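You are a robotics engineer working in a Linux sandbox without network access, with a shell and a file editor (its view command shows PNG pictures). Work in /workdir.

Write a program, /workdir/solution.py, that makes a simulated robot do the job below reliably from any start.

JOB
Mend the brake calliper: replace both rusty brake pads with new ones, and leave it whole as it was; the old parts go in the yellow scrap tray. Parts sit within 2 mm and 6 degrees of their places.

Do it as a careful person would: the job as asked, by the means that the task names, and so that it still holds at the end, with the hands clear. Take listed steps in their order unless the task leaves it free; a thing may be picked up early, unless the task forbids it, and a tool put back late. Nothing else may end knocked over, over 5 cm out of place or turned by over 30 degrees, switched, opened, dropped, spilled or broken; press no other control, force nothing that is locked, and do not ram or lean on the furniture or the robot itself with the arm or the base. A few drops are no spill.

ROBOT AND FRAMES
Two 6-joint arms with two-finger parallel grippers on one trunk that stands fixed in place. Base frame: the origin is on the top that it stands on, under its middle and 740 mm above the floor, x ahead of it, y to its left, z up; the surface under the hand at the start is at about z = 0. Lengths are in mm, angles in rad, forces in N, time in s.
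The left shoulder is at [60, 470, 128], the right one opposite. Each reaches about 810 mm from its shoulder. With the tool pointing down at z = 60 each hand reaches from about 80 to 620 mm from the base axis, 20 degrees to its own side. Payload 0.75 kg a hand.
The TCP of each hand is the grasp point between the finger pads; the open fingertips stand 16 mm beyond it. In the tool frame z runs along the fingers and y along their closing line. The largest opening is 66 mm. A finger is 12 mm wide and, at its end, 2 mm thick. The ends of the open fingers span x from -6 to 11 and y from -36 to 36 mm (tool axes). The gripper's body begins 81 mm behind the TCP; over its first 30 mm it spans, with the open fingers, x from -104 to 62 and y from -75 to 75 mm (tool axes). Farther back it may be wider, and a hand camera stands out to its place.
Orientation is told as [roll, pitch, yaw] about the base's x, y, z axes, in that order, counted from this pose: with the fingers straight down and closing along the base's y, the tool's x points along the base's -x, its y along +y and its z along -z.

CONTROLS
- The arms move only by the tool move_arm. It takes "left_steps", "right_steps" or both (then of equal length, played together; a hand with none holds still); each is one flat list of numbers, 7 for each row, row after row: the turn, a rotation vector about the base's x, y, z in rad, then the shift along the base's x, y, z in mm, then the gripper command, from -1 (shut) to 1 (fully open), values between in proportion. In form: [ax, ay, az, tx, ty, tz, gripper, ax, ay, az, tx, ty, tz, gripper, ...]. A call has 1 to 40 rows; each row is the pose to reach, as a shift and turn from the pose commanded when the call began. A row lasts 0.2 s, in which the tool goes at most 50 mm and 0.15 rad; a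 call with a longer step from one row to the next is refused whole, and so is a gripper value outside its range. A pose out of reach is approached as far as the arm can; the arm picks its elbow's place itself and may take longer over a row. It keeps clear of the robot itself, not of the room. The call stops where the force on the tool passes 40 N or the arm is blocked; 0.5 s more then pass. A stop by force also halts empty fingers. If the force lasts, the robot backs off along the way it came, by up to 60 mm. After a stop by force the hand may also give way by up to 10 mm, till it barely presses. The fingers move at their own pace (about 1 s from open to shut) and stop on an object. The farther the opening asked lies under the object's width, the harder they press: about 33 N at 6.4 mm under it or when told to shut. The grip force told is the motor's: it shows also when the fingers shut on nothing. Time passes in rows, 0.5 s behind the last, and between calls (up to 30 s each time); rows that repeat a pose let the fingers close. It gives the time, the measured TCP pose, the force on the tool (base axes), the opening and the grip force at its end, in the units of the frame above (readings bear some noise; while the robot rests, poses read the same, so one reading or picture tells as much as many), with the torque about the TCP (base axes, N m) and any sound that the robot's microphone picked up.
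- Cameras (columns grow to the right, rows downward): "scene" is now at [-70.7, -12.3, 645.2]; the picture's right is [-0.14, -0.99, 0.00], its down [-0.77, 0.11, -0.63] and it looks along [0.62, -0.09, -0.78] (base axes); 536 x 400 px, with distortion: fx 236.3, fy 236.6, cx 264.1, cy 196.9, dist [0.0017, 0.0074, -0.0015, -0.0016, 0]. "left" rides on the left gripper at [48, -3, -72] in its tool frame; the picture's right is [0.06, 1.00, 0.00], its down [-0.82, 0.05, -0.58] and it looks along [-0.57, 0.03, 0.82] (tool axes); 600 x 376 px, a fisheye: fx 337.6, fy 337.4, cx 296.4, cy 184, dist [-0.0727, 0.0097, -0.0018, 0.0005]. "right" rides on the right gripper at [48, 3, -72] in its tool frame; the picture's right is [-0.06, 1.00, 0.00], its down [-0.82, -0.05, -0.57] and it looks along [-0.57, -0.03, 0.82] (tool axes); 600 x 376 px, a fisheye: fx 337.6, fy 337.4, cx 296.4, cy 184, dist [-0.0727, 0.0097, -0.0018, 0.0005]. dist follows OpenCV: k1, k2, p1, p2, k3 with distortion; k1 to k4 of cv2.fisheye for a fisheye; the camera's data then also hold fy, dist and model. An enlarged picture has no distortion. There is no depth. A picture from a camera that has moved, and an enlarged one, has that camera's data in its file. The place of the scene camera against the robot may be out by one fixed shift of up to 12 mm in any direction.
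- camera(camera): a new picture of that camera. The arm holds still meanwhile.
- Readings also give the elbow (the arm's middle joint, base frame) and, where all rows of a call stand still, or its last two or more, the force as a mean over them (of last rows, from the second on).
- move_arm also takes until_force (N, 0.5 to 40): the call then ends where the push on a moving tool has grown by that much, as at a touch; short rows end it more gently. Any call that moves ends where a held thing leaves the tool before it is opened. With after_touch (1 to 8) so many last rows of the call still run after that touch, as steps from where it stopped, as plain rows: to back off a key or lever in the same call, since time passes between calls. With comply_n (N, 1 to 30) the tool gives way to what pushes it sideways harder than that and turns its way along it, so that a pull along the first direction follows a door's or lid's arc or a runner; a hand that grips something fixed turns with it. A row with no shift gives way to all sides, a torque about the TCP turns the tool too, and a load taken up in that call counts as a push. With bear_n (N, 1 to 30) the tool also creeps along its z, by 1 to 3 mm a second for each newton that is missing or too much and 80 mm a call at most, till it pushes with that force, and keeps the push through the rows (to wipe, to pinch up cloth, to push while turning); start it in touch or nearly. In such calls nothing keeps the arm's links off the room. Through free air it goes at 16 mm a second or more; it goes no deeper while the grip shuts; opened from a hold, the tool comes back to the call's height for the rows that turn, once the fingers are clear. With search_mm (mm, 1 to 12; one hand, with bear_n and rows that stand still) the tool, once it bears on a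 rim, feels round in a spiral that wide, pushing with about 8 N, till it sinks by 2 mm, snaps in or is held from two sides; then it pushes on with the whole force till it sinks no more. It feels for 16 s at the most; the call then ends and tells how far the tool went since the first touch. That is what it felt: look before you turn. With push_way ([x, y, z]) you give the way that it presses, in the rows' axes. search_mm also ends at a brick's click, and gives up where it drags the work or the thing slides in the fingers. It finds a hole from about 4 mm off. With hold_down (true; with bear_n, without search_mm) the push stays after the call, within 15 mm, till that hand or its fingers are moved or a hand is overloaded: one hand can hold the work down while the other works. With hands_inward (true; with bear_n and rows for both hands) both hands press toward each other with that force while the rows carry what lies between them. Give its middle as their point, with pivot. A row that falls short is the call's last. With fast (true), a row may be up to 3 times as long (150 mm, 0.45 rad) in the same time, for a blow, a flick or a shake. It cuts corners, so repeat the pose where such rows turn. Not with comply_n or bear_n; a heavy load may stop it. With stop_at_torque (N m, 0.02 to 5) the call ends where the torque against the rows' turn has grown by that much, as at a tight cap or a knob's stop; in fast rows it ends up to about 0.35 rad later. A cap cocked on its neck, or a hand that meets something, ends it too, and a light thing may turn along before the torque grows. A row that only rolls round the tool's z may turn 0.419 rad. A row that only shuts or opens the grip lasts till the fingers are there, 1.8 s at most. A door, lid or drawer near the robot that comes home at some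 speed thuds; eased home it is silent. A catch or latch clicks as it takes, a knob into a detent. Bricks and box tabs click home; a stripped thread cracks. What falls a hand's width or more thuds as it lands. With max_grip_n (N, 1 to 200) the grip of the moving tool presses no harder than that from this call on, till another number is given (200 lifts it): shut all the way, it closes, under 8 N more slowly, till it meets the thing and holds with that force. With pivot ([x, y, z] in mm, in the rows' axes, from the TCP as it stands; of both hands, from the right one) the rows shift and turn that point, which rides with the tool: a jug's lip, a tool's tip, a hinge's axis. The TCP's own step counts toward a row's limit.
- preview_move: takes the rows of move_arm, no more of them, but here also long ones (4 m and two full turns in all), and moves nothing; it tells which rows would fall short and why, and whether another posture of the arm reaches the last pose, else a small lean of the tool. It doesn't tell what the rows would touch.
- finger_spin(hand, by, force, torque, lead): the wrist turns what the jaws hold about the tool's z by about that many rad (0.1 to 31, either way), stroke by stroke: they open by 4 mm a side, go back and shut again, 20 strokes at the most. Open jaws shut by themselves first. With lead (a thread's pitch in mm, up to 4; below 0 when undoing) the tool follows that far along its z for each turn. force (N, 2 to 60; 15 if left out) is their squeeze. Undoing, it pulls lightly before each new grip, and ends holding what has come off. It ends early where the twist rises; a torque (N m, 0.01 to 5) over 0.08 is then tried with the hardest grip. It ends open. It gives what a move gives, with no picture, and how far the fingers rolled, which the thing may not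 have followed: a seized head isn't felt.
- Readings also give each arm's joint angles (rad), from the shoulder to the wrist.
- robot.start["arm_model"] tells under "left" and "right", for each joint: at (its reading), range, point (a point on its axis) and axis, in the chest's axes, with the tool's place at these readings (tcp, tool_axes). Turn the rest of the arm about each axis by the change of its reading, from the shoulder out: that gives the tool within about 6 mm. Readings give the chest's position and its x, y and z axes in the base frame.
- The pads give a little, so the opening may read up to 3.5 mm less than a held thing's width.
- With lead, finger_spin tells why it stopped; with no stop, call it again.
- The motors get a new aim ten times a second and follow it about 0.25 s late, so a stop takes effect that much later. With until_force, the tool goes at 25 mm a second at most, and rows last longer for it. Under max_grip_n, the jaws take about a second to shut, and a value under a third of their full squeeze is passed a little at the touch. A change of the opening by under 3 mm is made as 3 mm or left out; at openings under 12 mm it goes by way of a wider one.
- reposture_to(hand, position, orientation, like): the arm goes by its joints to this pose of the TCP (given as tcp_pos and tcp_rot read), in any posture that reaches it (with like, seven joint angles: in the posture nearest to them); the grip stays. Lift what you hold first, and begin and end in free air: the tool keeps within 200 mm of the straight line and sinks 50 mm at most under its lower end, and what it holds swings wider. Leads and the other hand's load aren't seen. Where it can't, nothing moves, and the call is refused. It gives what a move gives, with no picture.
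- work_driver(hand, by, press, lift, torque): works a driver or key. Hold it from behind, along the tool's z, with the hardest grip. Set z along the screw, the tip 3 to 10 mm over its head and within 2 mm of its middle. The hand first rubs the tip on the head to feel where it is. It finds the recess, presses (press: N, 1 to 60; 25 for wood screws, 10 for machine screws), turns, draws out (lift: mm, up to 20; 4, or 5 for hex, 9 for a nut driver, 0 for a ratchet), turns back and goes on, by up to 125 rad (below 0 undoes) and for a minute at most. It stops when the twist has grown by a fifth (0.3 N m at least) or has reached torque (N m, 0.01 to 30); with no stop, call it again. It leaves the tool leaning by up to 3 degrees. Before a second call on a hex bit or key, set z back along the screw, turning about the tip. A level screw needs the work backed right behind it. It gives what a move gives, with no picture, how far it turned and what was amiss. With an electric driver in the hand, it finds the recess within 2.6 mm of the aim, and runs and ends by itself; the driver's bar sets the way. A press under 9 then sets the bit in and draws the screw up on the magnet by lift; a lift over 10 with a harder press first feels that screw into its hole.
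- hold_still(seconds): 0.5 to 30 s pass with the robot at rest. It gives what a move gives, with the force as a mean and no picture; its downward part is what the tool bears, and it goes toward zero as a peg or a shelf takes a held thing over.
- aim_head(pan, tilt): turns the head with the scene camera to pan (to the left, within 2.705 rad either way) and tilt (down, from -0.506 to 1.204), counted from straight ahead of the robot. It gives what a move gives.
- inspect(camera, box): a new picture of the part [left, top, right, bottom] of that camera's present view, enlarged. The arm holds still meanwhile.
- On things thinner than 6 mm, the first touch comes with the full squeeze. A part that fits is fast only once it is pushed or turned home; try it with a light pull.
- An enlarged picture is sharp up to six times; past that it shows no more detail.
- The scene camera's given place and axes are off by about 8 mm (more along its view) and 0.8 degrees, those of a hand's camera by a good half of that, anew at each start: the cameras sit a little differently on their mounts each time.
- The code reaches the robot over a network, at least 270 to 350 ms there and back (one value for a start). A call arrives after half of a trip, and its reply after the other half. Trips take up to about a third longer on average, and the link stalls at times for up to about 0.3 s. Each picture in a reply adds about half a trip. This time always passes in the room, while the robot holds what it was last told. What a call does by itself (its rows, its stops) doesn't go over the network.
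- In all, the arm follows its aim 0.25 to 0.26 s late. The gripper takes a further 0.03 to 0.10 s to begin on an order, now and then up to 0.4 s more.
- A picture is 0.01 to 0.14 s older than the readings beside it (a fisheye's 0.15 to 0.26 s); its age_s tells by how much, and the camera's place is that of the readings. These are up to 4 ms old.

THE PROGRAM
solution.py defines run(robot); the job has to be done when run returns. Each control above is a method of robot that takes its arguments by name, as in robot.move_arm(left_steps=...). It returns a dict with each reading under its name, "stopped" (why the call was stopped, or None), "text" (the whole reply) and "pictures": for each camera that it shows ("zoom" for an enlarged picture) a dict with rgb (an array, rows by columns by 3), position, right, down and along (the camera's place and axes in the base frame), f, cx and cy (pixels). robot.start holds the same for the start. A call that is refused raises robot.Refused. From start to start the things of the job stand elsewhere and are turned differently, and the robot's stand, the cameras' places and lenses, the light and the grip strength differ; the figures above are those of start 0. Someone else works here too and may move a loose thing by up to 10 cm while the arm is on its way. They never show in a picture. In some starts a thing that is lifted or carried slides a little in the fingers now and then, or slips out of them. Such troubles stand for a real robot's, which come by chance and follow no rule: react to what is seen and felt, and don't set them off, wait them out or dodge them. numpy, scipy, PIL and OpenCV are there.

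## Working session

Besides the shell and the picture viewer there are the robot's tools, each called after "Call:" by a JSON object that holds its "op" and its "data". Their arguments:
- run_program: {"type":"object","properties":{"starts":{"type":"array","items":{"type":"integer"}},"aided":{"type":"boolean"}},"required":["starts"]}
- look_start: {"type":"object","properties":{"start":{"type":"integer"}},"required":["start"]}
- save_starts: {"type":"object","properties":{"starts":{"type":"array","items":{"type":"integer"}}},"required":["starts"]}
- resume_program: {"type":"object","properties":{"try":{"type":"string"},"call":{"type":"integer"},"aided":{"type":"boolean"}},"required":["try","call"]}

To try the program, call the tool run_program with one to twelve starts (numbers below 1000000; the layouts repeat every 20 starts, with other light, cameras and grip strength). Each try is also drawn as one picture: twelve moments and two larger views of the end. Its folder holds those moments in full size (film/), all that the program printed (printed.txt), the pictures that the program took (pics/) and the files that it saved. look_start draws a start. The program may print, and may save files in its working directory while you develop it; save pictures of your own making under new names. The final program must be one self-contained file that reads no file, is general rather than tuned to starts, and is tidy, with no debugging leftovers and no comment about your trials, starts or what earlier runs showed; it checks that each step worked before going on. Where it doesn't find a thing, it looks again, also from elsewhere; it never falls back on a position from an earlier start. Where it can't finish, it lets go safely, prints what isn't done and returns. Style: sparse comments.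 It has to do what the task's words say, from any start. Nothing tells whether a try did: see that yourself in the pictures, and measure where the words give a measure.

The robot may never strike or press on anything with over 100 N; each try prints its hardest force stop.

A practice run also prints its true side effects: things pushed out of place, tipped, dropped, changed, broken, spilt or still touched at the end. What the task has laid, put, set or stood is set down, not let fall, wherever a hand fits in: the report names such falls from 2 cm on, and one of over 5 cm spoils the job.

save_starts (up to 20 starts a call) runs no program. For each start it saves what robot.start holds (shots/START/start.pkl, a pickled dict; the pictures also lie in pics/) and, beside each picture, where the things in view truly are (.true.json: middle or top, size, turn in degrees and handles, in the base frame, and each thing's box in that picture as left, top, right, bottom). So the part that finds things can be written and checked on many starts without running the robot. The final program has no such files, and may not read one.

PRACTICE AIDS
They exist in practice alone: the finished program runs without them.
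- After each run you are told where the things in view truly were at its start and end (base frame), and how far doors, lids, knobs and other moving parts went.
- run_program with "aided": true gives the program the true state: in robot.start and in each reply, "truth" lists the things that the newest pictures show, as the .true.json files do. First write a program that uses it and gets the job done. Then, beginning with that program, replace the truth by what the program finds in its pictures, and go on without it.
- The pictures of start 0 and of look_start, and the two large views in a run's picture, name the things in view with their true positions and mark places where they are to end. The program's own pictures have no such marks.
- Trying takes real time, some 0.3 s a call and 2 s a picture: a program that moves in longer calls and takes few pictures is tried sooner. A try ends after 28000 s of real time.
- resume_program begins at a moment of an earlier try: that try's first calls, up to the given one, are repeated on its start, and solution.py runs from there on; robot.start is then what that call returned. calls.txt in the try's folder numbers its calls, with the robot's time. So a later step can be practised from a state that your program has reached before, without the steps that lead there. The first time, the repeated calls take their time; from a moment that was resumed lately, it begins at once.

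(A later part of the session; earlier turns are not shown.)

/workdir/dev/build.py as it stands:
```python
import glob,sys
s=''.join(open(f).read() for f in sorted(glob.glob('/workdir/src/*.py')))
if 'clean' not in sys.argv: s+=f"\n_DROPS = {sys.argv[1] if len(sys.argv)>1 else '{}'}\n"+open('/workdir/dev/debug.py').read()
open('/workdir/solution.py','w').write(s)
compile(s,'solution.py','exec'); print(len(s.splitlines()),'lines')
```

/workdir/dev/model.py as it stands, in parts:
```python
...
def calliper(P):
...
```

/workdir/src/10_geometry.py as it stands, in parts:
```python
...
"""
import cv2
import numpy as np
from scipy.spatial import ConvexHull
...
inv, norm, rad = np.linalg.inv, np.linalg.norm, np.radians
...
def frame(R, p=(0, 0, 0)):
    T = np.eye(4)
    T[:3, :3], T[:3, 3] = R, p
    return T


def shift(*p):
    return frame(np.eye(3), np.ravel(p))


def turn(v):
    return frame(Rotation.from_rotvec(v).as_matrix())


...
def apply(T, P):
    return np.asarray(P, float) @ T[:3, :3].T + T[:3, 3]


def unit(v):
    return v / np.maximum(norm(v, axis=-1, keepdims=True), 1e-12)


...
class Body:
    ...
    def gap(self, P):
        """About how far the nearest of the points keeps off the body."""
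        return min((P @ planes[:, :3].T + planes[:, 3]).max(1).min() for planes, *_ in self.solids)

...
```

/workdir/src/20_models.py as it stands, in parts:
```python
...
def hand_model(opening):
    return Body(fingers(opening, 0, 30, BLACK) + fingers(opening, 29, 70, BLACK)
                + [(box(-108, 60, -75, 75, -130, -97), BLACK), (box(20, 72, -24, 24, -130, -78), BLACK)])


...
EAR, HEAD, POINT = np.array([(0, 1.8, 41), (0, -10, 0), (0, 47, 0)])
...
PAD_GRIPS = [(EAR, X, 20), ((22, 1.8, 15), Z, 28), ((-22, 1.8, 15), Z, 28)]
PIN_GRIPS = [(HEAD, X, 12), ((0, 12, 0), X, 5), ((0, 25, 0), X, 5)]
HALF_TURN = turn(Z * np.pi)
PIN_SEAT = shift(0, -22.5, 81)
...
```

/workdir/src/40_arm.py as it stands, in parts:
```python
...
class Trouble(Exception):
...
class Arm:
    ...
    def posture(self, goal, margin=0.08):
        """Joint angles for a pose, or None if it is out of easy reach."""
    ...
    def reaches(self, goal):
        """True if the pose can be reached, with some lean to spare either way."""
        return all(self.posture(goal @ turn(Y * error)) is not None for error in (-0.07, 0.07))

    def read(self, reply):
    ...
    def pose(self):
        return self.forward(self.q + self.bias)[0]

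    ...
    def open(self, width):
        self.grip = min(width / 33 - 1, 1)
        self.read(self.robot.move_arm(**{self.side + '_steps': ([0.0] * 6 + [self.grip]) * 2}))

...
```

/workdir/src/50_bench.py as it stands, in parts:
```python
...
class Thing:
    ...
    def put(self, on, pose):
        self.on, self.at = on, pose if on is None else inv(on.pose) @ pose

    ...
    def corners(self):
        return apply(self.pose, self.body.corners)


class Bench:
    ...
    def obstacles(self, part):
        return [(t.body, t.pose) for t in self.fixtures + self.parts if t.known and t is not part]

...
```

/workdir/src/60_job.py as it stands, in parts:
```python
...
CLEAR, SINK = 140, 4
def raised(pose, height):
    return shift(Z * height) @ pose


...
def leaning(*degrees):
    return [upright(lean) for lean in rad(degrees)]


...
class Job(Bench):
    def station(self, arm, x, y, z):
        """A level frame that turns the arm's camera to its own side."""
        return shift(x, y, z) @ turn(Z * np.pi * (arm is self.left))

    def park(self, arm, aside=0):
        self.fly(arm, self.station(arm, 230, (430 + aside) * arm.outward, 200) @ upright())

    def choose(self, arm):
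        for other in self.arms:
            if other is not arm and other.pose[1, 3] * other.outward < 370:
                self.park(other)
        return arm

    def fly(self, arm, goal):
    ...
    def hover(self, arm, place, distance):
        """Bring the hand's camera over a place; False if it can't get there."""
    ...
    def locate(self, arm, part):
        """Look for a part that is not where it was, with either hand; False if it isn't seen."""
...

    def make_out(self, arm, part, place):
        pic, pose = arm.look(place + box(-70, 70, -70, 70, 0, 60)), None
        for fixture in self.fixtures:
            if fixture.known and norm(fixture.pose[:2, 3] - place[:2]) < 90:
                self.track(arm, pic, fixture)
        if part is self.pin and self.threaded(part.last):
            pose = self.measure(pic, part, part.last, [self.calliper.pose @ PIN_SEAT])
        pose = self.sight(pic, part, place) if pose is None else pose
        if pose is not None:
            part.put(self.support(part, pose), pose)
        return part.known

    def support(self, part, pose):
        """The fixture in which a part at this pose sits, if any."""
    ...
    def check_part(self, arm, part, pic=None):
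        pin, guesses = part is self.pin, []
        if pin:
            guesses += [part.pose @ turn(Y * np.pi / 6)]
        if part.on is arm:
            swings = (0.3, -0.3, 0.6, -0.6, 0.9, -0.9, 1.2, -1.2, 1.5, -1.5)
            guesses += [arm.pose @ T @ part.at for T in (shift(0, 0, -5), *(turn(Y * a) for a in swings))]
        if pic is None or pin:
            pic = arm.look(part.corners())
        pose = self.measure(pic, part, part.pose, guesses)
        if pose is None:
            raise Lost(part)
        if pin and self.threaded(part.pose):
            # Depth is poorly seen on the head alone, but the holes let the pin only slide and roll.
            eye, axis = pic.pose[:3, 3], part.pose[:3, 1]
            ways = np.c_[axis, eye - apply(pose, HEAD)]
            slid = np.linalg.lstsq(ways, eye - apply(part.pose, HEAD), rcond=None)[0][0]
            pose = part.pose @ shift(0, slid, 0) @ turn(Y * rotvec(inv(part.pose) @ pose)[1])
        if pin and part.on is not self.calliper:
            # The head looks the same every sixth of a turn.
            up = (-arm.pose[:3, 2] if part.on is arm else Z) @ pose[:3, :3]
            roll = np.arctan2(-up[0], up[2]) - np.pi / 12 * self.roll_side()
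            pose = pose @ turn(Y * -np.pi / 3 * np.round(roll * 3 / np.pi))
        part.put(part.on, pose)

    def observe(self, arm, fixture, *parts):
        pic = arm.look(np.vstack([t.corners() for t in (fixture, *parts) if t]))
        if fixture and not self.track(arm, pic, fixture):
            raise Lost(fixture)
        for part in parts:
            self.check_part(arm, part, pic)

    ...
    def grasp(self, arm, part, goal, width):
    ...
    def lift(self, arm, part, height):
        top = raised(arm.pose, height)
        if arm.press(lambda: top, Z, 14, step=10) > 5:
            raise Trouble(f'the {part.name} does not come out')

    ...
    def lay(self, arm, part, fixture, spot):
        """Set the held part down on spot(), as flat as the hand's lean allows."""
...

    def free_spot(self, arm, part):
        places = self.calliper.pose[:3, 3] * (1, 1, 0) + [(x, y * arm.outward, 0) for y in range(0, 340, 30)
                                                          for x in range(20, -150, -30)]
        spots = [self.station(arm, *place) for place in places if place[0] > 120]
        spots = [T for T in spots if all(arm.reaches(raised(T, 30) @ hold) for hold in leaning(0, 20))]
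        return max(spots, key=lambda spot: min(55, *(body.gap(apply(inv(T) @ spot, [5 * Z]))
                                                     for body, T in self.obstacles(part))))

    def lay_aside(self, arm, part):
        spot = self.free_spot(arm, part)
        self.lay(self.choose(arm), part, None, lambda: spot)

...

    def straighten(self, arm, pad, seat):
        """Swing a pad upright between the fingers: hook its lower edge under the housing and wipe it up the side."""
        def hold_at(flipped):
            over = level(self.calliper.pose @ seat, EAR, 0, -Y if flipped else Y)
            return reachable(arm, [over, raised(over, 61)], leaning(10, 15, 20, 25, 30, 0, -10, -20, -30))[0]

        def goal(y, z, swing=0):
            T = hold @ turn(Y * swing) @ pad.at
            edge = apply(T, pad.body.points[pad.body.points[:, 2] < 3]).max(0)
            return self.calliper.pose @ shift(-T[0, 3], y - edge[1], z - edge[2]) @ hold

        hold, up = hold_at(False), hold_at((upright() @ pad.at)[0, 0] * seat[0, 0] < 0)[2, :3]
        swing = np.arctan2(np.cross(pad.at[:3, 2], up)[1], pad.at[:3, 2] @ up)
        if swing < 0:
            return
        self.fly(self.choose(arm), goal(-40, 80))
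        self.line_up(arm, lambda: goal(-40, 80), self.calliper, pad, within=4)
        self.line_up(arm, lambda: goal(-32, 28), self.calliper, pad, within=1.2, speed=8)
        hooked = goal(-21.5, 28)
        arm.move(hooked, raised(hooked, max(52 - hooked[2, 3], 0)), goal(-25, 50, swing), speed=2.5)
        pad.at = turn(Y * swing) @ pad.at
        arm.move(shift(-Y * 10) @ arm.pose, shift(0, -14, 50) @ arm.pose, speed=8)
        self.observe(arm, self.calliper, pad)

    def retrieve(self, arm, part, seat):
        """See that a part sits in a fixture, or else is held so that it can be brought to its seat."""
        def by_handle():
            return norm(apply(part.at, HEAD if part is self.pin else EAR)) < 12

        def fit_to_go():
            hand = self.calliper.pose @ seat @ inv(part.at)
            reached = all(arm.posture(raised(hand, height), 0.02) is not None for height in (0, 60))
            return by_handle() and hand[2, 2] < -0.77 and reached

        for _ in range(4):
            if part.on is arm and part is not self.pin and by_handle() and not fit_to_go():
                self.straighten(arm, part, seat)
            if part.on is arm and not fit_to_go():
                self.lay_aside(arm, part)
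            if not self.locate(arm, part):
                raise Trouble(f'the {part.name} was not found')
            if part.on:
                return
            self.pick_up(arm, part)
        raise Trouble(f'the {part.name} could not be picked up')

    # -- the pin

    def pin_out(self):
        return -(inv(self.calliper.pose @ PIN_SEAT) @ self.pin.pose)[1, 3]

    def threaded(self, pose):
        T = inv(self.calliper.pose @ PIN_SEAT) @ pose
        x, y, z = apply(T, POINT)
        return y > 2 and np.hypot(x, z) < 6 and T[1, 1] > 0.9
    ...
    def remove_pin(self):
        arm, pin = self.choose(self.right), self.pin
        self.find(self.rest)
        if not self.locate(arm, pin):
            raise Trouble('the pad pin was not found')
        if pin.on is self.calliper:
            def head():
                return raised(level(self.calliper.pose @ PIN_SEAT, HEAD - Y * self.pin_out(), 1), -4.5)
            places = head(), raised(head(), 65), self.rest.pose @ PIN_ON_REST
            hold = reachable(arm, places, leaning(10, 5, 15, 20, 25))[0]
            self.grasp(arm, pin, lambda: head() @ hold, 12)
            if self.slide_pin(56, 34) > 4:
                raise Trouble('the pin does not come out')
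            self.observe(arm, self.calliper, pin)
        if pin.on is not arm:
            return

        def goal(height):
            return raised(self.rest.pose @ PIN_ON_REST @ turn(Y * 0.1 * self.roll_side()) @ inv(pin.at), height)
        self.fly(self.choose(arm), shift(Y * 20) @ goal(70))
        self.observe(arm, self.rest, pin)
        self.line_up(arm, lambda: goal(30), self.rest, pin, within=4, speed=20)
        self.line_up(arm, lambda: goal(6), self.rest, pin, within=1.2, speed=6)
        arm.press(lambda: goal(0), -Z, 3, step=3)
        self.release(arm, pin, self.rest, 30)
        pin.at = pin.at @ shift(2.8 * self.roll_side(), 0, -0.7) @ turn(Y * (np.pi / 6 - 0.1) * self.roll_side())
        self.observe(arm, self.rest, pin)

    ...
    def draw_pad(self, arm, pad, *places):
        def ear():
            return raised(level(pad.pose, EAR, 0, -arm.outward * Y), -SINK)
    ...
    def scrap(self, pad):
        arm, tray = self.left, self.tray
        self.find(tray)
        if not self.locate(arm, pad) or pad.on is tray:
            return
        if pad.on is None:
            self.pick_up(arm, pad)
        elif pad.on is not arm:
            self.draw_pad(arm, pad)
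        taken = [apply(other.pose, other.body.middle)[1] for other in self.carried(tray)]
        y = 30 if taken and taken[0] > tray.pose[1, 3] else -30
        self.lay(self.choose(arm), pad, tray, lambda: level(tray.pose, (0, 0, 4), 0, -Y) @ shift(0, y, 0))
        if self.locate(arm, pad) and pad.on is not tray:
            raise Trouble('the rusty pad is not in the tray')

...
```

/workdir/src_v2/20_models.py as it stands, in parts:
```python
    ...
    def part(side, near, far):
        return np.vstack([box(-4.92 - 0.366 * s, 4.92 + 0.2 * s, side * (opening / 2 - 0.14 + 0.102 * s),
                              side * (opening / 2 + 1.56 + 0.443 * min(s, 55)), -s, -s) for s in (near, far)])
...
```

View /tmp/m.png

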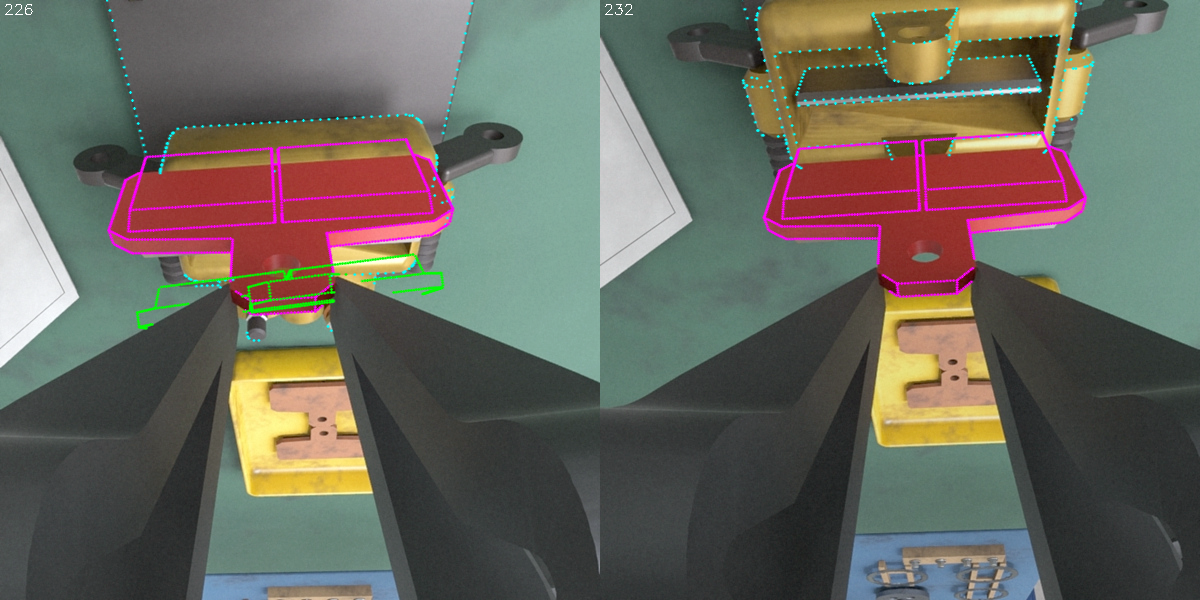

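```bash
cd /workdir && python3 dev/show.py 020_start51 2 0.9 179,206,216,223; awk '$1>=179 && $1<=226' runs/020_start51/log.txt | grep -v push | cut -c1-200
```

```text
 179 r calliper True 0.63 tip [   8.8 -105.1  147.6] F [-5.8 -9.9 -3.3] w 65.6
 179 make_out right new pad [360.  -34.1   0. ] True [ 383.1 -159.8    9.5] [-90.5 -11.9  16.8] None [1.0, 1.0]
   181 new pad 0.85 at [ 383.6 -159.7    8.3] [-90.8 -14.9  13.8]
   185 new pad 0.75 at [ 383.3 -158.8    8.3] [-90.3 -15.   13.8]
   187 new pad 0.75 at [ 383.2 -158.9    8.5] [-90.4 -14.9  13.8]
   195 new pad 0.70 at [ 383.  -158.2    8.6] [-90.  -14.7  13.9]
   199 new pad 0.71 at [ 383.  -158.6    8.7] [-89.8 -14.7  13.9]
   206 new pad 0.65 at [  34.7 -186.1    5.3] [-89.4 -16.3  15.4] in hand [ 0.7 41.8 -5.3] [   0.2 -114.4  138.9]
 216 r calliper True 0.63 tip [  1.3 -81.2  72. ] F [0.  0.8 1.9] w 19.6
   216 new pad 0.15 0.50 0.21 0.04 0.21 0.01 0.08 0.10 0.07 0.05 0.13 0.24 at [  2.1 -39.4  75.9] [   3.1 -128.8  123.6] in hand [ 0.9 41.6 -5.6] [   0.6 -114.8  138.5]
 223 r calliper True 0.60 0.60 tip [ -1.4 -74.7  21.8] F [ 2.8  4.6 -3.3] w 19.6
   223 new pad 0.08 0.30 0.31 0.04 0.34 0.01 0.10 0.01 0.07 0.02 0.16 0.14 at [ -0.6 -32.3  27.4] [   1.1 -132.   121.8] in hand [ 0.8 42.4 -5.5] [   0.9 -115.   137.9]
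 226 r calliper True 0.87 tip [  5.2 -36.8 139.8] F [ 0.3  0.7 -5. ] w 19.4
```

View /tmp/m.png

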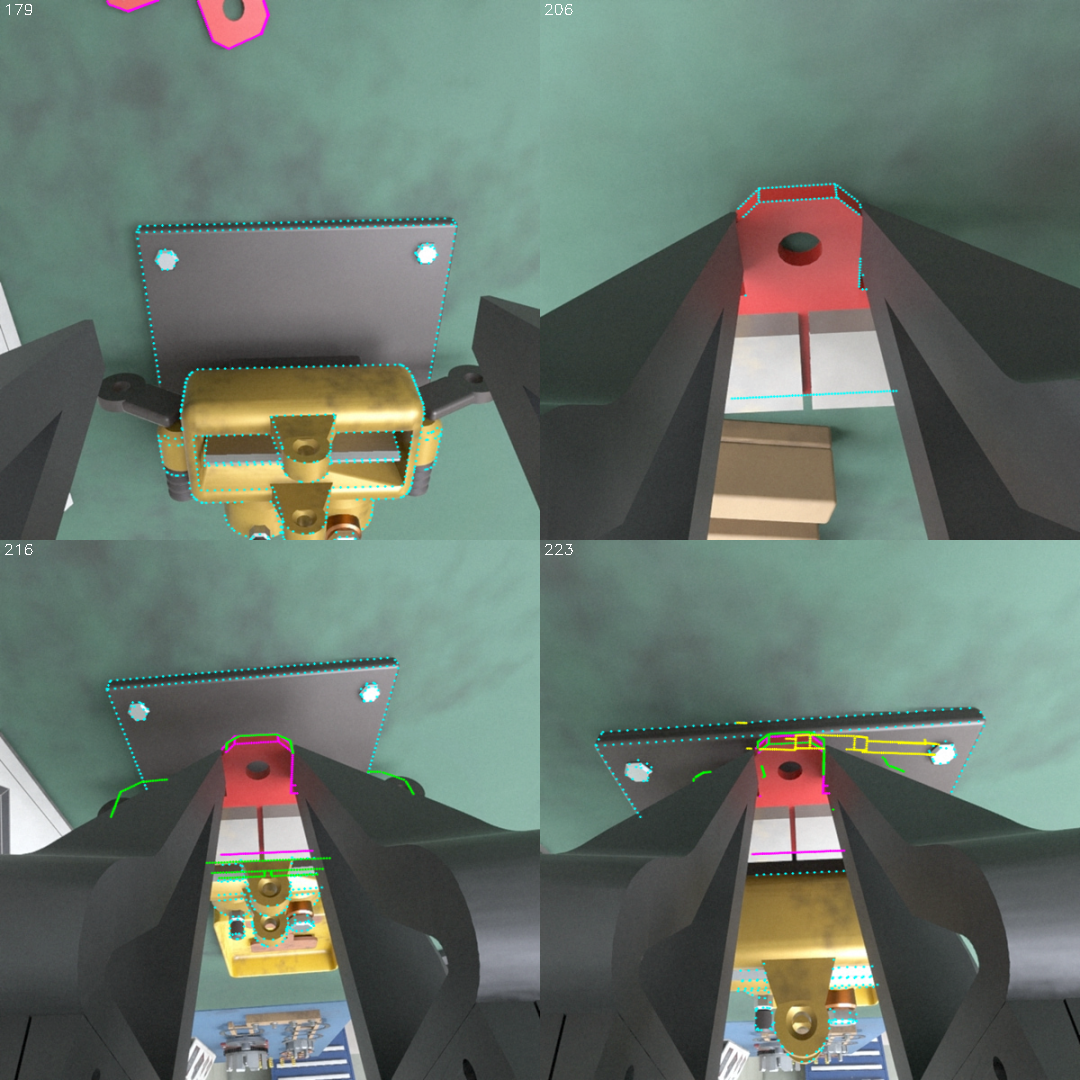

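```bash
cd /workdir && cat dev/sub.py && cat > /tmp/e1.py <<'EOF'
import sys; sys.path.insert(0,'dev')
from sub import sub, between
F='src/60_job.py'
s=open(F).read()
def rep(a,b):
    global s
    assert s.count(a)==1,(s.count(a),a)
    s=s.replace(a,b)
def betw(a,b,new):
    global s
    i=s.index(a); j=s.index(b,i)
    s=s[:i]+new+s[j:]
rep("def make_out(self, arm, part, place):","def make_out(self, arm, part, place, again=True):")
rep("""        if pose is not None:
            part.put(self.support(part, pose), pose)
        return part.known
""","""        if pose is None:
            return False
        middle = apply(pose, part.body.middle) * (1, 1, 0)
        if again and norm(middle - place) > 45 and self.hover(arm, middle, 150):
            return self.make_out(arm, part, middle, False)
        part.put(self.support(part, pose), pose)
        return True
""")
rep("""        pin, guesses = part is self.pin, []
        if pin:
            guesses += [part.pose @ turn(Y * np.pi / 6)]
""","""        pin = part is self.pin
        guesses = [part.pose @ (turn(Y * np.pi / 6) if pin else shift(0, 3.6, 0) @ HALF_TURN)]
""")
betw("    def free_spot(self","    def straighten(self",'''    def lay_aside(self, part, taker):
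        """Set a held part down on a free spot of the bench, where the taker reaches it."""
        def reached(place):
            return all(arm.reaches(raised(self.station(arm, *place), 30) @ hold)
                       for arm in {part.on, taker} for hold in leaning(0, 20))

        def space(place):
            return min(55, *(body.gap(apply(inv(T), [place + 5 * Z])) for body, T in self.obstacles(part)))

        grid = [(x, y * taker.outward, 0) for y in [*range(0, 340, 30), *range(-30, -200, -30)]
                for x in range(20, -150, -30)]
        places = [place for place in self.calliper.pose[:3, 3] * (1, 1, 0) + grid if place[0] > 120]
        place = next(filter(reached, sorted(places, key=space, reverse=True)), None)
        if place is None:
            raise Trouble(f'there is no place for the {part.name}')
        spot = self.station(part.on, *place)
        self.lay(self.choose(part.on), part, None, lambda: spot)

    def pick_up(self, taker, part):
        """Take a stray part, by its ear or head if the fingers have room there, and with the taker if it can."""
        def goal(grip, side, hold):
            pose, (point, across, _) = part.pose, grips[grip]
            x = side * unit(np.cross(pose[:3, 1], Z) if part is self.pin else pose[:3, :3] @ across)
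            y = unit(np.cross(Z, x))
            return frame(np.c_[x, y, np.cross(x, y)], apply(pose, point)) @ hold

        # The hand's camera has to be at the end that has the head or the ear.
        grips, end = (PIN_GRIPS, -part.pose[:3, 1]) if part is self.pin else (PAD_GRIPS, part.pose[:3, 2])
        back = max(t.corners()[:, 0].max() for t in self.fixtures if t.known) + 70
        holds = [turn(Z * yaw) @ hold for yaw in (0, -0.2, 0.2) for hold in leaning(12, 0, 25, -12)]
        options = []
        for grip, hold, side in product(range(len(grips)), holds, (1, -1)):
            T, hand = goal(grip, side, hold), hand_model(grips[grip][2] + 10)
            if T[2, 2] > -0.75 or T[:3, 0] @ end < -0.45:
                continue
            room = min(1.5, *(self.room(hand, raised(T, height), part) for height in (3, 20)))
            beyond = max(apply(T, hand.points)[:, 0].max() - back, 0)
            for arm in self.arms:
                if room > -5 and all(arm.reaches(raised(T, height)) for height in (0, 60, CLEAR - T[2, 3])):
                    merit = room - (grip > 0) - 2 * (arm is not taker) - 1.2 * part.tried.count((arm, grip))
                    options.append((merit - 0.03 * beyond, arm, grip, side, hold))
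        if not options:
            raise Trouble(f'the {part.name} cannot be got at')
        _, arm, grip, side, hold = max(options, key=lambda option: option[0])
        part.tried.append((arm, grip))
        self.grasp(arm, part, lambda: raised(goal(grip, side, hold), -SINK), grips[grip][2])
        part.tried.clear()
        self.lift(arm, part, 56)

''')
rep("""        if swing < 0:
            return
        self.fly(self.choose(arm), goal(-40, 80))""","""        if swing < 0 or goal(-32, 28)[2, 3] < 15 or 'swing' in pad.tried:
            return
        pad.tried.append('swing')
        self.fly(self.choose(arm), goal(-40, 80))""")
betw("    def retrieve(self","    # -- the pin",'''    def retrieve(self, arm, part, seat=None):
        """See that a part sits in a fixture, or else is held by this arm so that it can be brought to the seat."""
        def by_handle():
            return part.on is arm and norm(apply(part.at, HEAD if part is self.pin else EAR)) < 12

        def fit_to_go():
            if seat is None:
                return part.on is arm
            hand = self.calliper.pose @ seat @ inv(part.at)
            reached = all(arm.posture(raised(hand, height), 0.02) is not None for height in (0, 60))
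            return by_handle() and hand[2, 2] < -0.77 and reached

        for _ in range(5):
            if part is not self.pin and by_handle() and not fit_to_go():
                self.straighten(arm, part, seat)
            if part.on in self.arms and not fit_to_go():
                self.lay_aside(part, arm)
            if not self.locate(arm, part):
                raise Trouble(f'the {part.name} was not found')
            if part.on:
                return
            self.pick_up(arm, part)
        raise Trouble(f'the {part.name} could not be picked up')

''')
rep("""            self.observe(arm, self.calliper, pin)
        if pin.on is not arm:
            return
""","""            self.observe(arm, self.calliper, pin)
        if pin.on in self.arms or pin.pose[2, 3] > 30:
            self.retrieve(arm, pin, PIN_SEAT)
        if pin.on is not arm:
            return
""")
rep("""        if not self.locate(arm, pad) or pad.on is tray:
            return
        if pad.on is None:
            self.pick_up(arm, pad)
        elif pad.on is not arm:
            self.draw_pad(arm, pad)
""","""        if not self.locate(arm, pad):
            return
        self.retrieve(arm, pad)
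        if pad.on is tray:
            return
        if pad.on is not arm:
            self.draw_pad(arm, pad)
""")
rep("self.lay_aside(arm, part)\n            self.park(arm)","self.lay_aside(part, arm)\n            self.park(arm)")
open(F,'w').write(s)
F='src/10_geometry.py'; s=open(F).read()
rep("import cv2\n","from itertools import product\n\nimport cv2\n")
open(F,'w').write(s)
EOF
python3 /tmp/e1.py && sed -i 's/lambda s, r, arm, p, place: print(f'"'"' {_N\[0\]} make_out/lambda s, r, arm, p, place, *a: print(f'"'"' {_N[0]} make_out/' dev/debug.py && grep -n "make_out" dev/debug.py | cut -c1-120 && python3 dev/build.py "{'remove_pin':(1,),'fit_pin':(1,)}" && cat src/30_vision.py
```

```text
def sub(p,*pairs):
    s=open(p).read()
    for a,b in pairs:
        assert a in s,(p,a)
        s=s.replace(a,b)
    open(p,'w').write(s)
def between(p,a,b,new):
    s=open(p).read(); i=s.index(a); j=s.index(b,i) if b else len(s); open(p,'w').write(s[:i]+new+s[j:])
52:_wrap(Job, 'make_out', lambda s, r, arm, p, place, *a: print(f' {_N[0]} make_out', arm.side, p.name, place, r, _rel(p
1452 lines
# ---------------------------------------------------------------- vision

def features(rgb, blur=1.0):
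    x = np.log(cv2.GaussianBlur(rgb.astype(np.float32), (0, 0), blur) + 10)
    return np.dstack([x[..., 0] - x[..., 1], x[..., 1] - x[..., 2], x.mean(2)])


def likeness(F, colour):
    c = COLOURS[colour]
    return np.exp(-0.5 * np.sum(((F - c[..., :3]) / c[..., 3:]) ** 2, -1))


def sample(image, uv):
    uv = uv.astype(np.float32)
    return cv2.remap(image, uv[..., 0], uv[..., 1], cv2.INTER_LINEAR, borderMode=cv2.BORDER_REPLICATE)


class Picture:
    def __init__(self, data, tint=0.0):
        self.data, self.rgb = data, np.asarray(data['rgb'])
        self.size = np.array(self.rgb.shape[1::-1])
        self.focal = np.array([data['f'], data.get('fy', data['f'])])
        self.centre = np.array([data['cx'], data['cy']])
        axes = np.array([data['right'], data['down'], data['along']]).T
        self.pose = frame(Rotation.from_matrix(axes).as_matrix(), data['position'])
        self.features = features(self.rgb) - np.float32(tint)
        self.aim, self.maps = np.eye(4), {}

    def map(self, colour):
        if colour not in self.maps:
            self.maps[colour] = np.sqrt(likeness(self.features, colour))
        return self.maps[colour]

    def tint(self):
        """The camera's colour cast, judged by the green bench."""
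        bench = self.features[likeness(self.features, GREEN) > 0.3]
        return np.r_[np.median(bench[:, :2], 0) - COLOURS[GREEN, :2], 0] if len(bench) > 2000 else np.zeros(3)

    def project(self, P):
        xy = P[..., :2] / np.maximum(P[..., 2:], 1e-3)
        r = np.maximum(norm(xy, axis=-1, keepdims=True), 1e-9)
        if self.data.get('model') == 'fisheye':
            xy = xy / r * np.arctan(r) * np.polyval(np.r_[self.data['dist'][::-1], 1], np.arctan(r) ** 2)
        elif 'dist' in self.data:
            k1, k2, p1, p2, k3 = self.data['dist']
            xy = xy * (np.polyval([k3, k2, k1, 1], r * r) + 2 * (xy @ [p2, p1])[..., None]) + r * r * [p2, p1]
        return self.centre + self.focal * xy

    def rays(self, uv):
        uv = np.asarray(uv, float)
        xy = (uv - self.centre) / self.focal
        for _ in range(25 if 'dist' in self.data else 0):
            miss = (uv - self.project(np.insert(xy, 2, 1, -1))) / self.focal
            grow = 1 + 0.5 * np.sum(xy * xy, -1, keepdims=True) if self.data.get('model') == 'fisheye' else 1
            xy = xy + miss * grow
        return unit(np.insert(xy, 2, 1, -1))

    def inside(self, uv, margin=3):
        return np.all((uv > margin) & (uv < self.size - 1 - margin), -1)


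def shoot(robot, camera, lens, tint, points):
    """A camera's whole view, or an enlarged picture of points given in its frame."""
    if points is None:
        return Picture(robot.camera(camera=camera)['pictures'][camera], tint)
    uv = lens.project(points)
    half = np.clip(np.ptp(uv, axis=0).max() / 2, 0.17 * lens.focal[0], lens.size[1] / 2)
    middle = np.clip((uv.min(0) + uv.max(0)) / 2, half, lens.size - half)
    reply = robot.inspect(camera=camera, box=[int(v) for v in (*(middle - half), *(middle + half))])
    return Picture(reply['pictures']['zoom'], tint)


def cast(scene, rays):
    """Distance, colour and normal of what each ray meets in a list of (body, pose in the camera's frame)."""
    far, colours, normals = np.full(len(rays), 1e4), np.zeros(len(rays), int), np.zeros((len(rays), 3))
    for body, T in scene:
        R = T[:3, :3]
        t, c, n = body.cast(-R.T @ T[:3, 3], rays @ R)
        k = t < far
        far[k], colours[k], normals[k] = t[k], c[k], n[k] @ R.T
    return far, colours, normals


def outline(body, T, others, count=700, gap=0.25):
    """Points on the body's visible edges, with the way across each and the colours on its two sides."""
    E = body.edges
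    front1, front2 = (np.sum(E[:, k:k + 3] * (inv(T)[:3, 3] - E[:, :3]), 1) > 0 for k in (6, 9))
    E = E[(front1 != front2) | (front1 & (np.sum(E[:, 6:9] * E[:, 9:], 1) < 0.8))]
    span = E[:, 3:6] - E[:, :3]
    ends = np.cumsum(norm(span, axis=1))
    at = np.arange(0.2, ends[-1], max(0.5, ends[-1] / count / 2))
    k = np.searchsorted(ends, at)
    along = unit(span[k])
    P = E[k, 3:6] - along * (ends[k] - at)[:, None]
    Q = apply(T, P)
    across = unit(np.cross(Q, along @ T[:3, :3].T))
    scene = [(body, T), *others]
    (t1, c1, n1), (t2, c2, n2) = (cast(scene, unit(Q + s * gap * across)) for s in (-1, 1))
    distance = norm(Q, axis=1)
    seen = (np.maximum(t1, t2) > distance - 1) & (np.abs(np.minimum(t1, t2) - distance) < 4) & (Q[:, 2] > 20)
    crease = (np.abs(t1 - t2) > 4) | (np.sum(n1 * n2, 1) < 0.8)
    seen &= ((c1 != c2) | crease & (c1 != YELLOW)) & (c1 != MASK) & (c2 != MASK)
    return P[seen], along[seen], (across @ T[:3, :3])[seen], np.c_[c1, c2][seen]


def match_edges(pic, T, edges, reach):
    """For each model point, the likeliest picture edge within `reach` mm."""
    uv = pic.project(apply(T, edges[0]))
    P, along, across, colours = (e[pic.inside(uv)] for e in edges)
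    if len(P) < 12:
        return None
    uv = pic.project(apply(T, P))
    tangent = unit(pic.project(apply(T, P + 0.1 * along)) - uv)
    step = (pic.project(apply(T, P + 0.1 * across)) - uv) * 10
    normal = tangent[:, ::-1] * [-1, 1]
    scale = np.median(np.abs(np.sum(step * normal, 1)))
    normal *= np.sign(np.sum(step * normal, 1))[:, None]
    pixels = max(reach * scale, 2.0)
    pitch = max(0.5, pixels / 20)
    side = int(np.ceil(2.5 / pitch))
    s = np.arange(-int(pixels / pitch) - side, int(pixels / pitch) + side + 1) * pitch
    line = uv[:, None] + s[:, None] * normal[:, None]
    image = cv2.GaussianBlur(np.sqrt(pic.rgb / np.float32(255)), (0, 0), max(0.8, pitch))
    profile = sum(sample(image, line + k * tangent[:, None]) for k in (-1.5, 0, 1.5)) / 3
    slope = norm(np.gradient(profile, axis=1), axis=2) / min(pitch, 1)
    F = sample(pic.features, line)
    own1, own2 = likeness(F, colours[:, :1]), likeness(F, colours[:, 1:])
    fit1 = np.where(colours[:, :1] == OTHER, 1 - 0.8 * own2, own1)[:, :-2 * side]
    fit2 = np.where(colours[:, 1:] == OTHER, 1 - 0.8 * own1, own2)[:, 2 * side:]
    before, here, after = (slope[:, side + k:len(s) - side + k] for k in (-1, 0, 1))
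    s = s[side:-side]
    quality = ((here >= before) & (here > after)) * np.clip(here / 0.04 - 0.15, 0, 1)
    quality = quality * np.sqrt(np.minimum(2 * fit1 + 0.02, 1) * np.minimum(2 * fit2 + 0.02, 1))
    best = np.arange(len(P)), (quality * (1 + 4 * np.minimum(here, 0.1)) * np.exp(-(s / pixels) ** 2)).argmax(1)
    bend = np.minimum(before - 2 * here + after, -1e-6)[best]
    found = s[best[1]] + pitch * np.clip(0.5 * (before - after)[best] / bend, -0.5, 0.5)
    return P, uv + found[:, None] * normal, normal, quality[best], pixels


def fit(pic, body, T, others=(), reaches=(4, 2.5, 1.5, 0.8, 0.5), spread=(20, 0.2), guess=None):
    """Refine a pose in the camera's frame. Also returns the share of edges found and the pose's covariance."""
    centred = shift(body.middle)
    guess = (T if guess is None else guess) @ centred
    prior = np.repeat(spread, 6 // len(spread)) ** -2.0
    for reach in reaches:
        matched = match_edges(pic, T, outline(body, T, others), reach)
        if matched is None:
            return T, 0.0, np.diag(1 / prior)
        P, target, normal, quality, pixels = matched
        C, P = T @ centred, P - body.middle

        def miss(pose):
            return np.sum((pic.project(apply(pose, P)) - target) * normal, 1)

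        for k in range(6):
            r = miss(C)
            J = np.array([(miss(C @ nudge(np.eye(4), d)) - r) / d.sum() for d in np.diag([1e-3] * 3 + [1e-5] * 3)]).T
            width = max(pixels * 0.6 * 0.75 ** k, 0.6)
            w = quality / (1 + (r / width) ** 2) ** 2 / (2 * width) ** 2
            drift = offset(np.eye(4), inv(guess) @ C)
            covariance = inv(J.T @ (J * w[:, None]) + np.diag(prior))
            C = C @ nudge(np.eye(4), -covariance @ (J.T @ (w * r) + prior * drift))
        T = C @ inv(centred)
        share = np.mean((np.abs(miss(C)) < 0.5 * pixels) & (quality > 0.25))
    return T, share, covariance


def search(pic, body, T, others=(), reach=20, grid=48, steps=33):
    """Slide the model across the picture, by up to `reach` mm, to where its colours agree best."""
    def lattice(margin):
        ends = uv.min(0) - margin, uv.max(0) + margin
        return np.stack(np.meshgrid(*np.linspace(*np.clip(ends, -0.15 * pic.size, 1.15 * pic.size), grid).T), -1)

    uv, middle = pic.project(apply(T, body.corners)), apply(T, body.middle)
    border, pixels = 0.1 * np.ptp(uv, axis=0).max(), reach * pic.focal[0] / norm(middle)
    points, window = lattice(border).reshape(-1, 2), lattice(border + pixels)
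    far, colours, _ = cast([(body, T)], pic.rays(points))
    on = (colours != OTHER) & (colours != MASK)
    around = (cv2.dilate(on.reshape(grid, grid).astype(np.uint8), np.ones((7, 7))).ravel() > 0) & (far > 1e3)
    if on.sum() < 10 or middle[2] < 20 or np.any(window[-1, -1] < window[0, 0] + 5):
        return T, -1.0
    free = (cast(others, pic.rays(window.reshape(-1, 2)))[0] > np.median(far[on])).reshape(grid, grid)
    free = np.float32(free & pic.inside(window, 0))
    steps = np.linspace(-pixels, pixels, steps)
    shifts = np.stack(np.meshgrid(steps, steps), -1).reshape(-1, 2)

    def agreement(colour, k):
        if not k.any():
            return 0
        at = shifts[:, None] + points[k]
        seen = sample(free, (at - window[0, 0]) / (window[1, 1] - window[0, 0]))
        return np.mean(seen * (sample(pic.map(colour), at) - 0.35), 1)

    weights = {colour: np.sqrt(np.sum(colours == colour)) for colour in np.unique(colours[on])}
    score = sum(w * (agreement(c, colours == c) - 0.7 * agreement(c, around)) for c, w in weights.items())
    score = score / sum(weights.values()) - 0.02 * np.sum((shifts / pixels) ** 2, 1)
    start = np.clip(pic.project(middle), 0, pic.size)
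    a, b = pic.rays([start, start + shifts[score.argmax()]])
    return turn(np.cross(a, b)) @ T, score.max()


def on_level(pic, directions, height):
    """Where rays of the camera meet a level plane."""
    d = directions @ pic.pose[:3, :3].T
    return pic.pose[:3, 3] + d * (height - pic.pose[2, 3]) / np.minimum(d[..., 2:], -1e-3)


def search_level(pic, body, pose, turns, others=(), reach=20):
    """The best (score, pose) among poses turned about the vertical and shifted along the bench."""
    middle, found = apply(pose, body.middle), []
    for angle in turns:
        turned = shift(middle) @ turn(Z * angle) @ shift(-middle) @ pose
        T, score = search(pic, body, inv(pic.pose) @ turned, others, reach, grid=32, steps=15)
        found.append((score, shift(on_level(pic, apply(T, body.middle), middle[2]) - middle) @ turned))
    return max(found, key=lambda f: f[0])


def blobs(pic, body, colour, others):
    """Poses that stand the body on each place within the arms' range that shows its main colour."""
    size = np.ptp(body.corners, axis=0).max() * pic.focal[0] / pic.pose[2, 3]
    like = cv2.GaussianBlur(pic.map(colour), (0, 0), size / 5)
    peaks = (like == cv2.dilate(like, np.ones((int(size / 2) + 1,) * 2))) & (like > 0.1)
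    rays = pic.rays(np.argwhere(peaks)[np.argsort(-like[peaks]), ::-1])
    P = on_level(pic, rays, body.middle[2])
    wanted = (P[:, 0] > -60) & (P[:, 0] < 560) & (np.abs(P[:, 1]) < 500) & (cast(others, rays)[0] > 5e3)
    return [shift(p - body.middle) for p in P[wanted][:8]]


def traces(pic, colour, scene, grid=150):
    """Places on the scene that show a colour out of place, the clearest first. The picture's colour maps are
    left showing only what the scene doesn't explain."""
    rays = pic.rays(np.stack(np.meshgrid(*np.linspace((0, 0), pic.size - 1, grid).T), -1).reshape(-1, 2))
    far, colours, _ = cast([*scene, (BENCH, inv(pic.pose))], rays)
    expected = cv2.resize(colours.reshape(grid, grid).astype(np.uint8), pic.size, interpolation=cv2.INTER_NEAREST)
    explained = np.zeros(expected.shape, np.float32)
    for c in np.unique(expected):
        there = cv2.dilate(np.uint8(expected == c), np.ones((9, 9)))
        explained = np.maximum(explained, there * (1 if c == MASK else np.minimum(1.5 * pic.map(c), 1)))
    for c in range(MASK):
        pic.maps[c] = np.minimum(2 * pic.map(c), 1) * (1 - explained)
    odd = cv2.resize(pic.map(colour), (grid, grid), interpolation=cv2.INTER_AREA)
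    cell = np.median(far) / pic.focal[0] * pic.size[0] / grid
    odd = cv2.GaussianBlur(odd, (0, 0), 10 / cell) - cv2.GaussianBlur(odd, (0, 0), 40 / cell)
    peaks = np.flatnonzero((odd == cv2.dilate(odd, np.ones((int(50 / cell) + 1,) * 2))) & (odd > 0.03))
    peaks = peaks[np.argsort(-odd.ravel()[peaks])]
    return apply(pic.pose, rays[peaks] * (far[peaks, None] - 6))
```

Call:
{"op": "run_program", "data": {"starts": [44,51,3]}}

```text
start 44: the program ran to its end; ended at 794 s after 511 calls; force stops 0; side effects: none; picture: runs/021_start44/film.png
truly, at the start (base frame, mm): new brake pad middle [296.0, -165.0, 31.0], turned 53.0 degrees; new brake pad middle [268.0, -203.0, 31.0], turned -127.0 degrees; pad pin middle [245.0, 23.0, 81.0], turned -90.0 degrees; rusty brake pad middle [245.0, 36.0, 66.0], turned 90.0 degrees; rusty brake pad middle [245.0, 24.0, 66.0], turned -90.0 degrees; yellow scrap tray top [225.0, 250.0, 4.0], turned -90.0 degrees; leaflet middle [501.0, -139.0, 133.0], turned -82.0 degrees; pad stand middle [282.0, -184.0, 10.0], turned -127.0 degrees; scrap tray middle [225.0, 250.0, 14.0], turned -90.0 degrees; pin rest middle [175.0, -156.0, 7.0], turned -90.0 degrees; slide guide middle [323.0, -500.0, 9.0], turned 0.0 degrees
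truly, at the end (base frame, mm): new brake pad middle [246.0, 36.0, 65.0], turned 90.0 degrees; new brake pad middle [245.0, 24.0, 66.0], turned -90.0 degrees; pad pin middle [245.0, 23.0, 81.0], turned 0.0 degrees; rusty brake pad middle [225.0, 273.0, 8.0], turned -86.0 degrees; rusty brake pad middle [226.0, 205.0, 29.0], turned -90.0 degrees; yellow scrap tray top [225.0, 250.0, 4.0], turned -90.0 degrees; roller weight middle [196.0, -516.0, 16.0], turned 0.0 degrees; roller weight middle [254.0, -516.0, 16.0], turned -180.0 degrees; slide guide middle [323.0, -500.0, 9.0], turned 0.0 degrees; roller weight middle [196.0, -560.0, 16.0], turned 0.0 degrees; roller weight middle [254.0, -560.0, 16.0], turned -180.0 degrees; roller board middle [225.0, -560.0, 4.0], turned -90.0 degrees; scrap tray middle [225.0, 250.0, 14.0], turned -90.0 degrees; slide guide middle [323.0, -550.0, 9.0], turned 0.0 degrees; roller weight middle [196.0, -604.0, 16.0], turned 0.0 degrees; roller weight middle [254.0, -604.0, 16.0], turned -180.0 degrees
!! forced drop pad pin 59 0.27 [243.3 -89.1 141.8]
   TROUBLE 59 the held thing left the tool 
   TROUBLE 235 the right hand could not be lined up 0.73 0.93
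!! forced drop pad pin 363 -0.13 [233.9 -46.4 136.5]
   TROUBLE 363 the held thing left the tool 
Done.
calls 511 pictures 142

start 51: the program ran to its end; ended at 828 s after 524 calls; force stops 0; side effects: none; picture: runs/021_start51/film.png
truly, at the start (base frame, mm): new brake pad middle [368.0, -190.0, 31.0], turned 98.0 degrees; new brake pad middle [374.0, -237.0, 31.0], turned -82.0 degrees; pad pin middle [345.0, 23.0, 81.0], turned -90.0 degrees; rusty brake pad middle [345.0, 36.0, 66.0], turned 90.0 degrees; rusty brake pad middle [345.0, 24.0, 66.0], turned -90.0 degrees; yellow scrap tray top [325.0, 250.0, 4.0], turned -90.0 degrees; pin rest middle [275.0, -156.0, 7.0], turned -90.0 degrees; pad stand middle [371.0, -214.0, 10.0], turned -82.0 degrees; leaflet middle [568.0, -98.0, 133.0], turned -89.0 degrees; scrap tray middle [325.0, 250.0, 14.0], turned -90.0 degrees; roller weight middle [297.0, -516.0, 16.0], turned 0.0 degrees; roller weight middle [354.0, -516.0, 16.0], turned -180.0 degrees
truly, at the end (base frame, mm): new brake pad middle [345.0, 36.0, 65.0], turned 90.0 degrees; new brake pad middle [345.0, 24.0, 66.0], turned -90.0 degrees; pad pin middle [207.0, -75.0, 5.0], turned 1.0 degrees; rusty brake pad middle [326.0, 272.0, 8.0], turned -90.0 degrees; rusty brake pad middle [324.0, 225.0, 9.0], turned -90.0 degrees; yellow scrap tray top [325.0, 250.0, 4.0], turned -90.0 degrees; roller weight middle [297.0, -516.0, 16.0], turned 0.0 degrees; roller weight middle [297.0, -560.0, 16.0], turned 0.0 degrees; roller weight middle [354.0, -516.0, 16.0], turned -180.0 degrees; roller board middle [325.0, -560.0, 4.0], turned -90.0 degrees; roller weight middle [354.0, -560.0, 16.0], turned -180.0 degrees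; roller weight middle [297.0, -604.0, 16.0], turned 0.0 degrees; scrap tray middle [325.0, 250.0, 14.0], turned -90.0 degrees; slide guide middle [424.0, -500.0, 9.0], turned 0.0 degrees; roller weight middle [354.0, -604.0, 16.0], turned -180.0 degrees; slide guide middle [424.0, -550.0, 9.0], turned 0.0 degrees
!! forced drop pad pin 59 0.7 [ 283.5 -117.9  145.2]
   TROUBLE 59 the held thing left the tool 
   TROUBLE 265 the pad pin is not where it was 0.12 0.12 0.11 0.25 0.30
!! forced drop pad pin 360 0.77 [320.9 -70.7 138.8]
   TROUBLE 360 the held thing left the tool 
   TROUBLE 376 the pad pin is not where it was 0.00 0.05 0.00 0.11 0.10
   TROUBLE 440 the pad pin is not where it was 0.13 0.43 0.32 0.13 0.43 0.18 0.35 0.14 0.30 0.17 0.18 0.18
   TROUBLE 447 the pad pin is not where it was 0.18 0.28 0.34 0.14 0.48 0.16 0.43 0.17 0.26 0.15 0.15 0.17
   TROUBLE 508 the right hand could not be lined up 0.93 0.98 0.74
   TROUBLE 508 the right hand could not be lined up 0.93 0.98 0.74
Gave up: the right hand could not be lined up
Not done: pin back home
calls 524 pictures 144

start 3: the program ran to its end; ended at 1049 s after 413 calls; force stops 0; side effects: none; picture: runs/021_start3/film.png
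truly, at the start (base frame, mm): new brake pad middle [197.0, -232.0, 31.0], turned 66.0 degrees; new brake pad middle [178.0, -275.0, 31.0], turned -114.0 degrees; pad pin middle [145.0, -77.0, 81.0], turned -90.0 degrees; rusty brake pad middle [145.0, -64.0, 66.0], turned 90.0 degrees; rusty brake pad middle [145.0, -76.0, 66.0], turned -90.0 degrees; yellow scrap tray top [125.0, 150.0, 4.0], turned -90.0 degrees; leaflet middle [371.0, -180.0, 133.0], turned -90.0 degrees; spring bolt middle [175.0, 635.0, 15.0], turned -90.0 degrees; slide guide middle [224.0, -600.0, 9.0], turned 0.0 degrees; pad stand middle [188.0, -253.0, 10.0], turned -114.0 degrees; spring bolt middle [135.0, 635.0, 15.0], turned -90.0 degrees; roller weight middle [154.0, -616.0, 16.0], turned -180.0 degrees; slide guide middle [224.0, -650.0, 9.0], turned 0.0 degrees; bolt block middle [115.0, 635.0, 8.0], turned -90.0 degrees; spring bolt middle [95.0, 635.0, 15.0], turned -90.0 degrees; roller weight middle [97.0, -616.0, 16.0], turned 0.0 degrees
truly, at the end (base frame, mm): new brake pad middle [145.0, -64.0, 66.0], turned 90.0 degrees; new brake pad middle [145.0, -76.0, 66.0], turned -90.0 degrees; pad pin middle [176.0, -114.0, 13.0], turned -159.0 degrees; rusty brake pad middle [126.0, 172.0, 8.0], turned -89.0 degrees; rusty brake pad middle [124.0, 128.0, 10.0], turned -90.0 degrees; yellow scrap tray top [125.0, 150.0, 4.0], turned -90.0 degrees; pad stand middle [188.0, -254.0, 10.0], turned -114.0 degrees; slide guide middle [224.0, -600.0, 9.0], turned 0.0 degrees; roller weight middle [154.0, -616.0, 16.0], turned -180.0 degrees; spring bolt middle [175.0, 635.0, 15.0], turned -90.0 degrees; roller weight middle [97.0, -616.0, 16.0], turned 0.0 degrees; slide guide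 middle [224.0, -650.0, 9.0], turned 0.0 degrees; spring bolt middle [135.0, 635.0, 15.0], turned -90.0 degrees; pin rest middle [75.0, -256.0, 7.0], turned -90.0 degrees; leaflet middle [371.0, -180.0, 133.0], turned -90.0 degrees; roller weight middle [154.0, -660.0, 16.0], turned -180.0 degrees
!! forced drop pad pin 59 0.26 [ 126.6 -180.8  143.1]
   TROUBLE 59 the held thing left the tool 
   TROUBLE 273 the pad pin is not where it was 0.03 0.02 0.03 0.05 0.06
   TROUBLE 318 the pad pin was not found 
   TROUBLE 367 the pad pin was not found 
   TROUBLE 407 the pad pin cannot be got at 0.48 0.25 0.29 0.13 0.29 0.29 0.27 0.21 0.14 0.48 0.17 0.18
   TROUBLE 409 the pad pin cannot be got at 
   TROUBLE 411 the pad pin cannot be got at 
   TROUBLE 411 the pad pin cannot be got at 
Gave up: the pad pin cannot be got at
Not done: pin back home
calls 413 pictures 121
```

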